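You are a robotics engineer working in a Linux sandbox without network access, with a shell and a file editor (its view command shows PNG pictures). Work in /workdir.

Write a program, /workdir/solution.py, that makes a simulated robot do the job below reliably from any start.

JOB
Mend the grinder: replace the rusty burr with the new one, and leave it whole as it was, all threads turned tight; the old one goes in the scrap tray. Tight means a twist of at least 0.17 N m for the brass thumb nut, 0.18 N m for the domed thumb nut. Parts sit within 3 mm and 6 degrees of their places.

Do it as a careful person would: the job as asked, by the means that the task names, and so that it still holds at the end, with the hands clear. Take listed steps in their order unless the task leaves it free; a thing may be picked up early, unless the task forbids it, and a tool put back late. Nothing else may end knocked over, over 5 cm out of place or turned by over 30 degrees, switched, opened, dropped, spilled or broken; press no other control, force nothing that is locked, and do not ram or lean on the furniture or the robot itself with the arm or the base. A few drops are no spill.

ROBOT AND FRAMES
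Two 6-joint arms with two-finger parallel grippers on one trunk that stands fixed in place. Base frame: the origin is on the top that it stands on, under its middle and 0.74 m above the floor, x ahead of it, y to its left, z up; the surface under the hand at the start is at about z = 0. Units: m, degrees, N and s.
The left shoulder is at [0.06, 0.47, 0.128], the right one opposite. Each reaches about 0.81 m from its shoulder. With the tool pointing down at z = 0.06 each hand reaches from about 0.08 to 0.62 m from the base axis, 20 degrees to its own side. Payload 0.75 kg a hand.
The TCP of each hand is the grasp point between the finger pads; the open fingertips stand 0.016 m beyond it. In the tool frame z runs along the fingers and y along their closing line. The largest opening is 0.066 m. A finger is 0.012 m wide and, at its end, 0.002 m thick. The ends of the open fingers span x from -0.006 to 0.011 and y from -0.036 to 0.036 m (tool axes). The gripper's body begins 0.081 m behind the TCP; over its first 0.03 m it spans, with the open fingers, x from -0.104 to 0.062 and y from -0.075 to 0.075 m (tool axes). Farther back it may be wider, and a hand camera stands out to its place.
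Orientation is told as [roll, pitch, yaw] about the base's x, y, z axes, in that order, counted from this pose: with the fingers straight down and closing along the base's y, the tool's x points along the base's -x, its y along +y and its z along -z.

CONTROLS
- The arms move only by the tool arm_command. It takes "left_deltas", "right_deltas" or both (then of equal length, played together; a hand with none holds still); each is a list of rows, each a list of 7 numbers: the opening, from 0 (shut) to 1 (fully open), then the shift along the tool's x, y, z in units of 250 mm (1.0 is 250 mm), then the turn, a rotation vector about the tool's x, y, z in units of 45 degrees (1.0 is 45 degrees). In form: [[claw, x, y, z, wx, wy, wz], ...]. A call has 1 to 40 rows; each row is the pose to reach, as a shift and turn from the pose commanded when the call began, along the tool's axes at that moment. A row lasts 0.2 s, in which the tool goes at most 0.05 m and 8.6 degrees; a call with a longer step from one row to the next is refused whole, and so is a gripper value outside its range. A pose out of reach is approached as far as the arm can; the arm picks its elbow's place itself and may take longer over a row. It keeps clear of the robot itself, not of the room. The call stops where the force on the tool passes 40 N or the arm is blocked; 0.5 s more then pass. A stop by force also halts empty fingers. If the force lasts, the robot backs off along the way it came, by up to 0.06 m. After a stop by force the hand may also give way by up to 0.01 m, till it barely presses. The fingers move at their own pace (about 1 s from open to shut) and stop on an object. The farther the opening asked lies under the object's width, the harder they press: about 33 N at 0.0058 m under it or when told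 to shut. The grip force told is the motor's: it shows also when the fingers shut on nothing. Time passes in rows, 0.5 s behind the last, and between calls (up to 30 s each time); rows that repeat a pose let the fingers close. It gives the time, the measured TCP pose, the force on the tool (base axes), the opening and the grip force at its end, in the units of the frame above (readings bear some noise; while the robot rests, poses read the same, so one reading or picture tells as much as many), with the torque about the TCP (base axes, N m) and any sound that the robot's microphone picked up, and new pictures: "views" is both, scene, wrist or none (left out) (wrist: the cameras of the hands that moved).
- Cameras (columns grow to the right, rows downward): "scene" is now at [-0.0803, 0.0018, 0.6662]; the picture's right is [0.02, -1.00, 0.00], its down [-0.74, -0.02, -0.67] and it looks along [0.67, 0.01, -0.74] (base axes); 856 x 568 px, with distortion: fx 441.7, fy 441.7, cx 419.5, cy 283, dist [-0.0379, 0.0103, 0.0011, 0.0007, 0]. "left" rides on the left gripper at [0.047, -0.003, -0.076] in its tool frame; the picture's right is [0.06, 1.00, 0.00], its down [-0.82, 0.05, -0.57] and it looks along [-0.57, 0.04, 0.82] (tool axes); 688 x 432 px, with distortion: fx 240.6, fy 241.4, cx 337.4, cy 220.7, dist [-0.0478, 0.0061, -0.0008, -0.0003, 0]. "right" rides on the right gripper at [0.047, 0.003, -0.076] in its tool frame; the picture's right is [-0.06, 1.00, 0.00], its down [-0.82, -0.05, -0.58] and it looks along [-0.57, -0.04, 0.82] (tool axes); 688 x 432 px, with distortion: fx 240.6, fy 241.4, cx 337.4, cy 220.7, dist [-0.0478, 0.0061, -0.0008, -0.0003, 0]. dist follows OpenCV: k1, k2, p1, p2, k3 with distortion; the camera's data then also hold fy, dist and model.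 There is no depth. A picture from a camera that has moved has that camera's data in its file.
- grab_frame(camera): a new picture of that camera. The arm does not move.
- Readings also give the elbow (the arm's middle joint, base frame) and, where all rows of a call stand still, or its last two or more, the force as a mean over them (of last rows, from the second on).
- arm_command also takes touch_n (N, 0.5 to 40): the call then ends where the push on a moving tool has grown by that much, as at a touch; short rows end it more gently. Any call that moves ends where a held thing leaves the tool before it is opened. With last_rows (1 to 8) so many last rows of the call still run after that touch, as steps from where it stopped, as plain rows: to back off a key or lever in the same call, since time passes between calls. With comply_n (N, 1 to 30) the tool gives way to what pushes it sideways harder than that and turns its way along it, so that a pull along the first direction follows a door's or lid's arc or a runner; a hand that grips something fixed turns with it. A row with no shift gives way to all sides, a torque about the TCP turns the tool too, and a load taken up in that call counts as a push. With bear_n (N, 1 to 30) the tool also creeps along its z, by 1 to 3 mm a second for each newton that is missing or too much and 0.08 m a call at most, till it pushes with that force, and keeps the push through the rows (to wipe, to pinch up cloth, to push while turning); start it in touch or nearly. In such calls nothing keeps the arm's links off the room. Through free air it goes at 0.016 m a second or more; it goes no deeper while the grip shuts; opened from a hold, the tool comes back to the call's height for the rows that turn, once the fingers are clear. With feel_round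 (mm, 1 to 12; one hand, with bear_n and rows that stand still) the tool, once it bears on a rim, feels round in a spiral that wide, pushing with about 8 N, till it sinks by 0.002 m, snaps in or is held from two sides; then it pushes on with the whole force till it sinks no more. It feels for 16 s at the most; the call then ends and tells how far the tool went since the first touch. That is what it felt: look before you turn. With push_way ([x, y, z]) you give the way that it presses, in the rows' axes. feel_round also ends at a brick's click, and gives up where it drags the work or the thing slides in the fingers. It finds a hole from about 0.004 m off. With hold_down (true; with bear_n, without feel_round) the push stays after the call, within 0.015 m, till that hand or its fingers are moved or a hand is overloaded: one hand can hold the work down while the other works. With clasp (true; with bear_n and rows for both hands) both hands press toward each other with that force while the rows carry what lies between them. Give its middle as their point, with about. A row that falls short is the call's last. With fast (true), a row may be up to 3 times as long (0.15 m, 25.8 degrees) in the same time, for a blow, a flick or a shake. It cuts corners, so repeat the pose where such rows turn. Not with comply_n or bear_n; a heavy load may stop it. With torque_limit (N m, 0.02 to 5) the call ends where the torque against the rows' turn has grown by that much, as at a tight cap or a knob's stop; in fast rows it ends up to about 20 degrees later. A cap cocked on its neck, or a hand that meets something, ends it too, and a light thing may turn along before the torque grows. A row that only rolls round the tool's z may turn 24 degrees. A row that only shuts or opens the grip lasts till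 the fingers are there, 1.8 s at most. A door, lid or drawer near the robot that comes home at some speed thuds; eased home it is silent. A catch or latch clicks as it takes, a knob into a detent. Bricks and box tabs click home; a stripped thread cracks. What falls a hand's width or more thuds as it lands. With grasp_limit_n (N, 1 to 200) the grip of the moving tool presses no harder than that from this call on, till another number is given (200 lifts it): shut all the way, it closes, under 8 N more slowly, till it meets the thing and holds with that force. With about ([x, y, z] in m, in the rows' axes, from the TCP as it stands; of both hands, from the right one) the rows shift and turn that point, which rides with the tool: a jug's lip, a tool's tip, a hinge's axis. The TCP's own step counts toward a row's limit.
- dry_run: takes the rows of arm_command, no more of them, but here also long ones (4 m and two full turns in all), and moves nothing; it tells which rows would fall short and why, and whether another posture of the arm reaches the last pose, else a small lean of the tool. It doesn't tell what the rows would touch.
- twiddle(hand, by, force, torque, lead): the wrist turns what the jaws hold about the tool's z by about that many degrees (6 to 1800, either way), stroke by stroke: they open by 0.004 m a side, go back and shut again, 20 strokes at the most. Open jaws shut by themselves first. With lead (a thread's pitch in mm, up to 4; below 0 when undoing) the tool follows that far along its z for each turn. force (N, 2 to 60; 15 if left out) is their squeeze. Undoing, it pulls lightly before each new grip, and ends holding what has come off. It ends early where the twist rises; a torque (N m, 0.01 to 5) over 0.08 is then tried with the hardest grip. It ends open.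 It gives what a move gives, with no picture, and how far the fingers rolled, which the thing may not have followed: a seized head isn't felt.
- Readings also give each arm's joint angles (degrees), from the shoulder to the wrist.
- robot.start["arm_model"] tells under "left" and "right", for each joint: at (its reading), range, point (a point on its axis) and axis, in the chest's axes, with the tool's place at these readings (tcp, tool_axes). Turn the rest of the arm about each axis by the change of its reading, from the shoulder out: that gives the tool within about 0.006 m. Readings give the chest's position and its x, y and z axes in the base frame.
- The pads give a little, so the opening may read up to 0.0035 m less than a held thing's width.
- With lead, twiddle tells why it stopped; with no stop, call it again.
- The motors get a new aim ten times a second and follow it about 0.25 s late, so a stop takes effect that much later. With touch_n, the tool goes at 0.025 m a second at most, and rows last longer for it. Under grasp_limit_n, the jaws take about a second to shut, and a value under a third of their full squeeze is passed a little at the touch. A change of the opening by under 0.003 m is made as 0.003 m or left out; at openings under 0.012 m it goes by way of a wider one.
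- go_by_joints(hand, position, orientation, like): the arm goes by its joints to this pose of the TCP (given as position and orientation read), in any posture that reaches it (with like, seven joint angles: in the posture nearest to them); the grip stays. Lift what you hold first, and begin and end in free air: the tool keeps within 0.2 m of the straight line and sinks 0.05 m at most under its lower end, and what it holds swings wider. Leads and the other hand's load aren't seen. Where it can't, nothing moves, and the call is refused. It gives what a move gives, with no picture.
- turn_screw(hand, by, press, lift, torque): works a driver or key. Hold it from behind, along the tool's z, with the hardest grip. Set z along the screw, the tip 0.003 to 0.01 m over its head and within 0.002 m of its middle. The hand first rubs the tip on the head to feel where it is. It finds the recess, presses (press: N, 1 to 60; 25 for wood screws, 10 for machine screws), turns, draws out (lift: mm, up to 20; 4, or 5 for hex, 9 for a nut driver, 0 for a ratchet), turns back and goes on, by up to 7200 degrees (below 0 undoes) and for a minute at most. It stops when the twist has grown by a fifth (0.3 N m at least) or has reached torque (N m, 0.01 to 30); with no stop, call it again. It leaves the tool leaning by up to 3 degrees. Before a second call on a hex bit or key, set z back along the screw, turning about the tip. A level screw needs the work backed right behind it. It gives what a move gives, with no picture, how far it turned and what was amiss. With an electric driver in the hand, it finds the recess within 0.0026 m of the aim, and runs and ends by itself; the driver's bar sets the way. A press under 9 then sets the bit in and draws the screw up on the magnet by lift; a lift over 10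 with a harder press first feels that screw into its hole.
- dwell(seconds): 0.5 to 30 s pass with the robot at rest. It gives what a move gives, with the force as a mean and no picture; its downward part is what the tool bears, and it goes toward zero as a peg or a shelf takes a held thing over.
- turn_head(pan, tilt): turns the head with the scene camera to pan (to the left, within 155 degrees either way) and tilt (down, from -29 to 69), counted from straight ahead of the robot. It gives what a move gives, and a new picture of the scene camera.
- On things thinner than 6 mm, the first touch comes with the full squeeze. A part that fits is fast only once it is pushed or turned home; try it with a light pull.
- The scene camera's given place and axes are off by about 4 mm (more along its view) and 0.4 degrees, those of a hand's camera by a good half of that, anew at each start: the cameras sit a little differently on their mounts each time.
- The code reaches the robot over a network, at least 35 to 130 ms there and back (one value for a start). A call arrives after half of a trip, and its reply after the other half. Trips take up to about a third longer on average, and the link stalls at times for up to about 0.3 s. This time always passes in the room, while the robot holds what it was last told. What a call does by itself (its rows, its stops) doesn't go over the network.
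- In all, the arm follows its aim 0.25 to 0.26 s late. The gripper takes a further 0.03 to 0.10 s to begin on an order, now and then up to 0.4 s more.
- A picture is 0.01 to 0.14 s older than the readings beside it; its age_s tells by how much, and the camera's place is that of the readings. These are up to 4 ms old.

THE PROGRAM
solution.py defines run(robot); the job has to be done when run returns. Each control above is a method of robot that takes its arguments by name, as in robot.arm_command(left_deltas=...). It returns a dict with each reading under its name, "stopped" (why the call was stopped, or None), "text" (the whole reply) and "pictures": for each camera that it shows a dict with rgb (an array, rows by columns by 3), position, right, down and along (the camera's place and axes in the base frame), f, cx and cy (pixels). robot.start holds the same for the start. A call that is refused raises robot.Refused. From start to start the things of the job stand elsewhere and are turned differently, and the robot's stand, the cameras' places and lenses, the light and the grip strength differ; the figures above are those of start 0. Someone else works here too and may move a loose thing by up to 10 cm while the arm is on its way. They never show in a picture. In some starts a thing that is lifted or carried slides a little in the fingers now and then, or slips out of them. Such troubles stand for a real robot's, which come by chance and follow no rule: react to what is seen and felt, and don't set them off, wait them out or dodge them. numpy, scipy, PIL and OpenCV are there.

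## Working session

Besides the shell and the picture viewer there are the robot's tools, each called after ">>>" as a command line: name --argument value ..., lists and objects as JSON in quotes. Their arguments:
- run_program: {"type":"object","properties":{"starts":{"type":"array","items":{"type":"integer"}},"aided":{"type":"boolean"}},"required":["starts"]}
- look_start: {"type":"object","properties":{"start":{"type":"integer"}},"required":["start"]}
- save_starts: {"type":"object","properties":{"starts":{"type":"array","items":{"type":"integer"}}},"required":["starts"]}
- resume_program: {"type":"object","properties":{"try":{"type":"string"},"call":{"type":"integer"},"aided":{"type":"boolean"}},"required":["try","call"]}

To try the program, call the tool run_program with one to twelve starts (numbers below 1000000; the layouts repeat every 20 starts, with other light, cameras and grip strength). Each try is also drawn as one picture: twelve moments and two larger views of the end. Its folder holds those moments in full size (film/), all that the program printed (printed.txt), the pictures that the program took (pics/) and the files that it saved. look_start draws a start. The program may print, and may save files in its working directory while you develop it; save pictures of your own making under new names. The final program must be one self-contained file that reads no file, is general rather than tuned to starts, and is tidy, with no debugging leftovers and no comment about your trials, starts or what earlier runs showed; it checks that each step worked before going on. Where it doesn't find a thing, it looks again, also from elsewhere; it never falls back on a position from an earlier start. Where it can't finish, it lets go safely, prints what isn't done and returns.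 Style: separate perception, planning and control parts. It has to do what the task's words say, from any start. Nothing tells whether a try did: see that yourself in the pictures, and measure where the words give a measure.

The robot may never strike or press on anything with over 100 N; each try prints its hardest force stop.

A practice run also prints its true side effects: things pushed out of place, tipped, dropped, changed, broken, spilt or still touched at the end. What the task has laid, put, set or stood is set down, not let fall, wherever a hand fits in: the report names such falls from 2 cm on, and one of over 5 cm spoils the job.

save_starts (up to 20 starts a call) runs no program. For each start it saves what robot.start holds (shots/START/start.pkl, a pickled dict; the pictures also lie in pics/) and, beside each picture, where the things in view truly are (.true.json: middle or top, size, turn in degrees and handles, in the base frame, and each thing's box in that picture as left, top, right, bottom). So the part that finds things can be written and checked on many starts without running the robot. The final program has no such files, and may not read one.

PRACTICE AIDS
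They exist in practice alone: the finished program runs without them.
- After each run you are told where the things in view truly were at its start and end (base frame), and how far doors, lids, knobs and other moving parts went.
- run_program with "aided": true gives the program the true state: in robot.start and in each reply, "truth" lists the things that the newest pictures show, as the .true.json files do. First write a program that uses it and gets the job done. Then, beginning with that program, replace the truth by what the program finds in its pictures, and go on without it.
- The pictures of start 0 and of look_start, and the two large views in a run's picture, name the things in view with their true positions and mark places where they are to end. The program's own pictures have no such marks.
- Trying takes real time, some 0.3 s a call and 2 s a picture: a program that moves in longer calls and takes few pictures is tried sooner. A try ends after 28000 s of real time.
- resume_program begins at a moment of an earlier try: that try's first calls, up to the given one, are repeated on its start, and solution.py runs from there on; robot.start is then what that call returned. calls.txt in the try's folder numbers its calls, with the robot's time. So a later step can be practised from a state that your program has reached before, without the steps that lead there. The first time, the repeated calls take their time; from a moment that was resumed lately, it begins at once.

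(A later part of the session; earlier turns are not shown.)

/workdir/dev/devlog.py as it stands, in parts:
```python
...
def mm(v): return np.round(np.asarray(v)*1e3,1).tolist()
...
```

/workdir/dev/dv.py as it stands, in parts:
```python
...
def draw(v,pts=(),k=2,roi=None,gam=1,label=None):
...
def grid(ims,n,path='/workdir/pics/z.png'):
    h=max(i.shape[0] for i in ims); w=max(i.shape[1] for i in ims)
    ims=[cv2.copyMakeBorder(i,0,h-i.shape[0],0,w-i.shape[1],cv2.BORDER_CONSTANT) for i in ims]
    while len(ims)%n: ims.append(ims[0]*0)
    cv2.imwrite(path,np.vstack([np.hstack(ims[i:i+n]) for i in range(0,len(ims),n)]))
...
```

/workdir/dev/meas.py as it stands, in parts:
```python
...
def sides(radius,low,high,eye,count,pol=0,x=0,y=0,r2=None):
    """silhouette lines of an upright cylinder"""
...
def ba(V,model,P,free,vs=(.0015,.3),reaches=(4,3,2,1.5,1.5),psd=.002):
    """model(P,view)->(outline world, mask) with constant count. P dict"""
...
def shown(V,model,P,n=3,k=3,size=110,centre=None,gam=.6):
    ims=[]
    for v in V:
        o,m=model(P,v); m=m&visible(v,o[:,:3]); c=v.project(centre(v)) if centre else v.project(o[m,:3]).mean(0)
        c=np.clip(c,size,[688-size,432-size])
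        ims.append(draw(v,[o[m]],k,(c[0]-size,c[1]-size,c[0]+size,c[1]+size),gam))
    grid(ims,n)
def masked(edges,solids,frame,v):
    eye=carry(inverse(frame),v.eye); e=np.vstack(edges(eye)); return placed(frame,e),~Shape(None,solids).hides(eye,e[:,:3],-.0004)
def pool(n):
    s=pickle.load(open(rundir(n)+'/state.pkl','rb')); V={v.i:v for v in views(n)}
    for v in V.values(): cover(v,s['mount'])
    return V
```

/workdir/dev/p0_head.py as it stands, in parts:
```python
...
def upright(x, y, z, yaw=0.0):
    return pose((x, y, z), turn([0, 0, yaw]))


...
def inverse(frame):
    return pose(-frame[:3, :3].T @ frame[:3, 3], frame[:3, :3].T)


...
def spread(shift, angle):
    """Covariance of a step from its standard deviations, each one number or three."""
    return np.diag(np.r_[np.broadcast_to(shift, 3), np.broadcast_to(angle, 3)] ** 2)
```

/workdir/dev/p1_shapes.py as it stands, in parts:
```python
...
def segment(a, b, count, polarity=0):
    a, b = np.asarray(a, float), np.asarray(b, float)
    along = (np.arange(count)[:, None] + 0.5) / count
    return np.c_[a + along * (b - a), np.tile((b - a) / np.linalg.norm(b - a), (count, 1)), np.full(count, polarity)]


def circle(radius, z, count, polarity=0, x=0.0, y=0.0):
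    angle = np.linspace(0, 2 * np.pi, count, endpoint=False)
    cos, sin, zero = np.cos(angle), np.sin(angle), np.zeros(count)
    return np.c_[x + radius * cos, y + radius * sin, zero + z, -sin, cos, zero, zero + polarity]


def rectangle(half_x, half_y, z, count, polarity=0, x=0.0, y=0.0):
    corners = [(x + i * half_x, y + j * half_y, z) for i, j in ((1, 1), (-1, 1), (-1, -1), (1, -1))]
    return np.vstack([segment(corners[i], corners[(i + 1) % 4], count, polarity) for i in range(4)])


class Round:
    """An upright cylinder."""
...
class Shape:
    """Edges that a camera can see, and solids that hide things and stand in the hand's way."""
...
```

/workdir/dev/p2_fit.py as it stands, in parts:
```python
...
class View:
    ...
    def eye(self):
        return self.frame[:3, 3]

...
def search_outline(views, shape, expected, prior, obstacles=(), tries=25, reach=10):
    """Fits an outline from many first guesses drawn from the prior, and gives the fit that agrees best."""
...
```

View /workdir/pics/z.png

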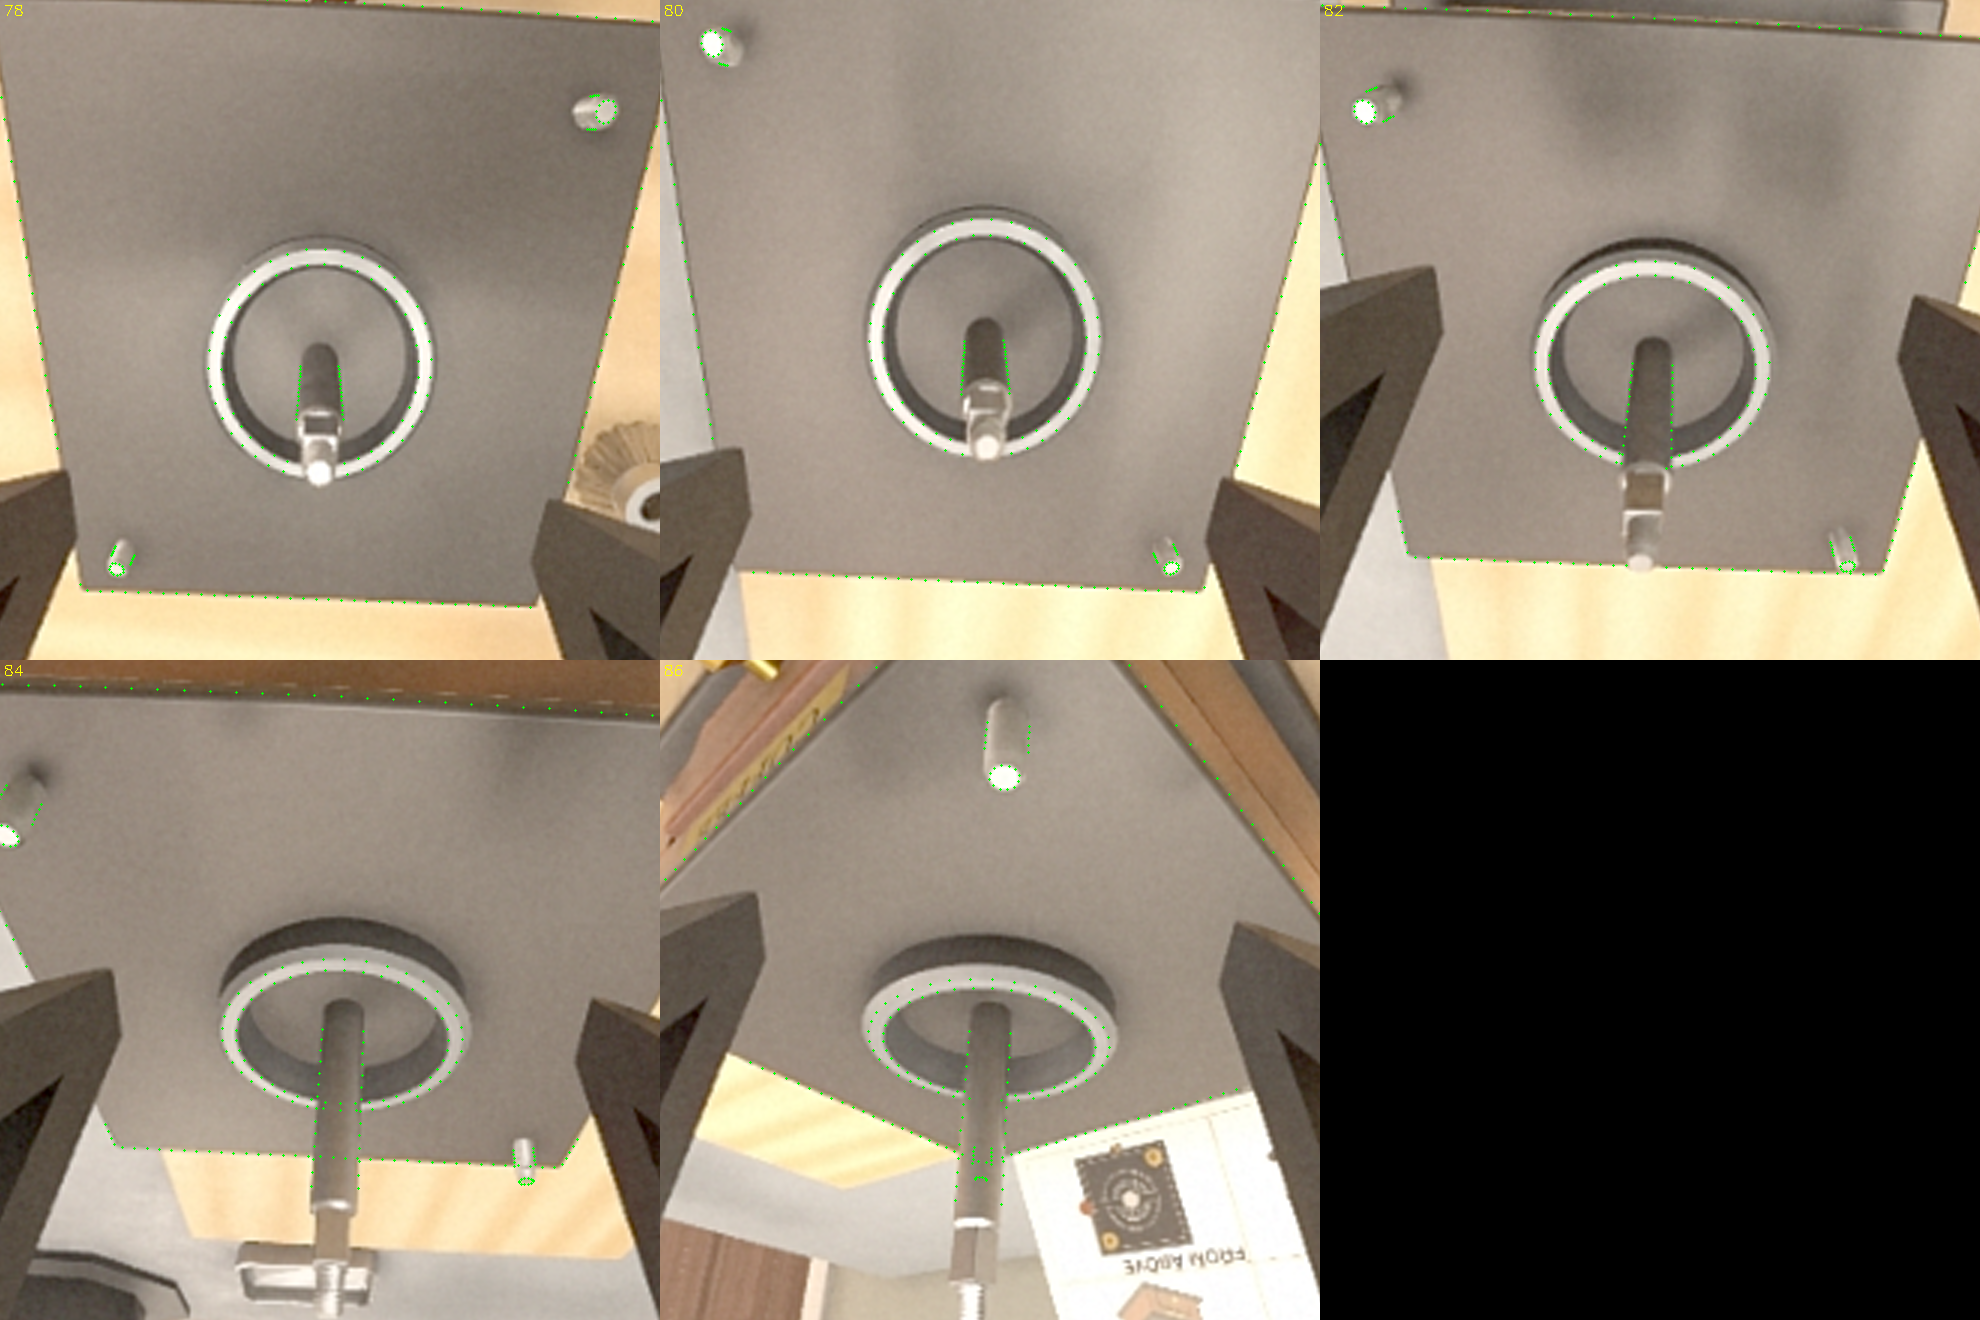

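```bash
cd /workdir/dev; cat >> meas.py <<'E'
def slab(hx,hy,low,high,eye,count,pol=1,x=0,y=0):
    top,bot=rectangle(hx,hy,high,count,pol,x,y),rectangle(hx,hy,low,count,pol,x,y)
    out=((eye[:2]-top[:,:2])*np.c_[top[:,4],-top[:,3]]).sum(1)>0
    return np.where(out[:,None],bot,top)
def obj(P): return upright(P['x'],P['y'],P['z'],P['a']*1000)
E
cat > m2.py <<'E'
from meas import *
V=pool(8)
def model(P,v):
    def edges(eye): 
        e=[slab(.069,.069,0,P['t'],eye,30),circle(P['ri'],P['rz'],40,1),circle(P['ro'],P['rz'],40,0),circle(P['bo'],P['bz'],16,0),circle(P['bi'],P['bz'],12,0)]
        for s in(1,-1): e+=[circle(P['hr'],P['t'],12,0,s*.057,-s*.057),segment([s*P['w'],-.04,P['wz']],[s*P['w'],-.013,P['wz']],8),segment([s*P['w'],.013,P['wz']],[s*P['w'],.04,P['wz']],8)]
        return e
    return masked(edges,[Round(.04,.025,.045)],obj(P),v)
P=dict(x=.421,y=.323,z=.012,a=0,t=.004,ri=.0435,ro=.047,rz=.049,bo=.01,bi=.006,bz=.054,hr=.004,w=.005,wz=.049)
U=[V[i] for i in(29,31,33,35)]
for v in U:
    m=search_outline([v],Shape(lambda e:[slab(.069,.069,0,.004,e,30),circle(.0435,.049,40,1)]),obj(P),spread(.003,.6),tries=6); print(m.share); v.frame=obj(P)@inverse(m.frame)@v.frame
P=ba(U,model,P,[k for k in P if k not in 'xyza'],reaches=(3,3,2,1.5,1.5))
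shown(U,model,P,2,3,130)
E
python m2.py
```

```text
0.8181818181818182
0.903448275862069
0.7
0.6312056737588653
share 0.78 rms 0.21
t=3.53(0.32) ri=43.42(0.05) ro=47.06(0.05) rz=47.88(0.24) bo=11.07(0.04) bi=6.18(0.09) bz=54.00(0.26) hr=4.04(0.05) w=5.51(0.04) wz=46.48(0.26)
[(29, [0.6, -0.2, -0.4], [0.06, 0.16, 0.02]), (31, [-0.1, 0.5, -0.6], [-0.11, -0.03, -0.01]), (33, [-0.4, 0.6, -1.1], [-0.17, -0.11, -0.01]), (35, [0.2, 0.1, -0.4], [-0.03, 0.02, -0.0])]
```

View /workdir/pics/z.png

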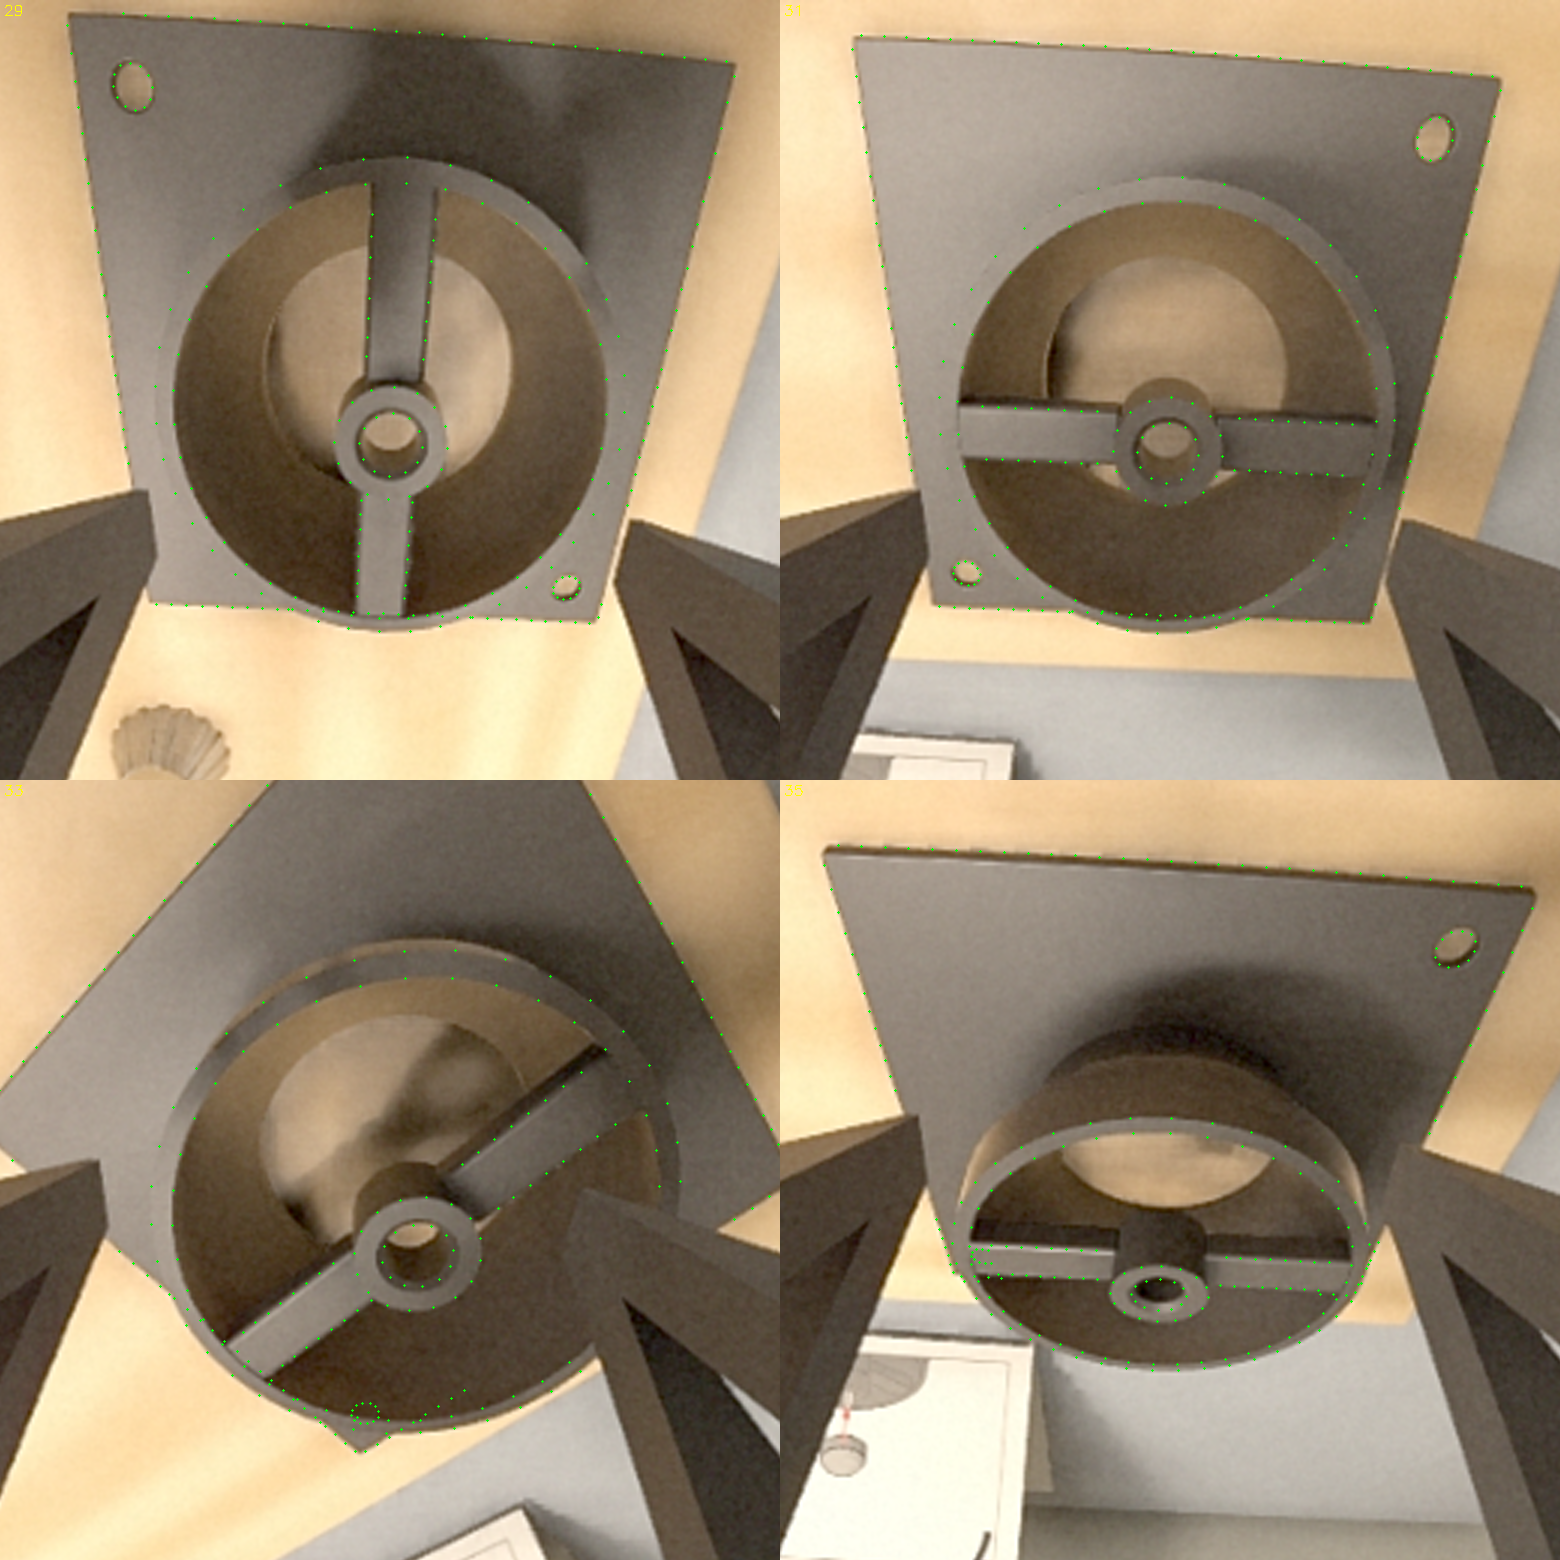

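```bash
cd /workdir/dev; cat > m3.py <<'E'
from meas import *
V=pool(8)
def model(P,v):
    def edges(eye): 
        return [circle(P['ho'],.035,24,0),circle(P['hi'],.035,16,0),sides(P['hs'],.026,.033,eye,6),circle(P['hs'],P['hz'],24,0),circle(P['br'],P['bz'],40,0)]
    return masked(edges,[Round(.0108,.024,.035),Round(.014,.0,.014),Round(.017,.0,.006)],obj(P),v)
P=dict(x=.352,y=.191,z=.012,a=0,ho=.011,hi=.006,hs=.011,hz=.024,br=.02,bz=.002)
U=[V[i] for i in(89,91,93)]
for v in U:
    m=search_outline([v],Shape(lambda e:[circle(.011,.035,24,0),circle(.0058,.035,16,1)]),obj(P),spread([.003,.003,.001],.01),tries=16); print(m.share,mm(m.frame[:3,3])); v.frame=obj(P)@inverse(m.frame)@v.frame
P=ba(U,model,P,[k for k in P if k not in 'xyza'],reaches=(3,3,2,1.5,1.5),vs=(.001,.1))
shown(U,model,P,3,6,55); a=cv2.imread('/workdir/pics/z.png')
G=upright(.2958,.0622,.097,1); P.update(x=.2958,y=.0622,z=.097)
U=[V[i] for i in(44,46,59)]
shown(U,model,P,3,6,55); b=cv2.imread('/workdir/pics/z.png')
cv2.imwrite('/workdir/pics/z.png',np.vstack([a,b]))
E
python m3.py
cat > m4.py <<'E'
from meas import *
V=pool(7)
grid([draw(V[i],k=4,roi=(250,y,430,y+240),gam=.5) for i,y in ((75,130),(68,140),(193,200))]+[draw(V[i],k=4,roi=(x,y,x+180,y+240),gam=.8) for i,x,y in ((38,250,100),(48,160,80),(3,260,20))],3,'/workdir/pics/a.png')
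E
python m4.py
```

```text
0.475 [353.4, 190.4, 12.1]
0.375 [353.0, 189.7, 12.0]
0.575 [353.6, 191.3, 12.2]
share 0.63 rms 0.27
ho=11.70(0.07) hi=6.27(0.06) hs=11.70(0.07) hz=21.04(0.19) br=21.27(0.11) bz=1.64(0.27)
[(89, [-0.4, -0.3, -0.2], [-0.01, 0.02, -0.0]), (91, [-0.1, -0.4, -0.7], [-0.0, 0.02, -0.0]), (93, [-0.6, -0.1, -0.1], [-0.0, 0.0, -0.0])]
```

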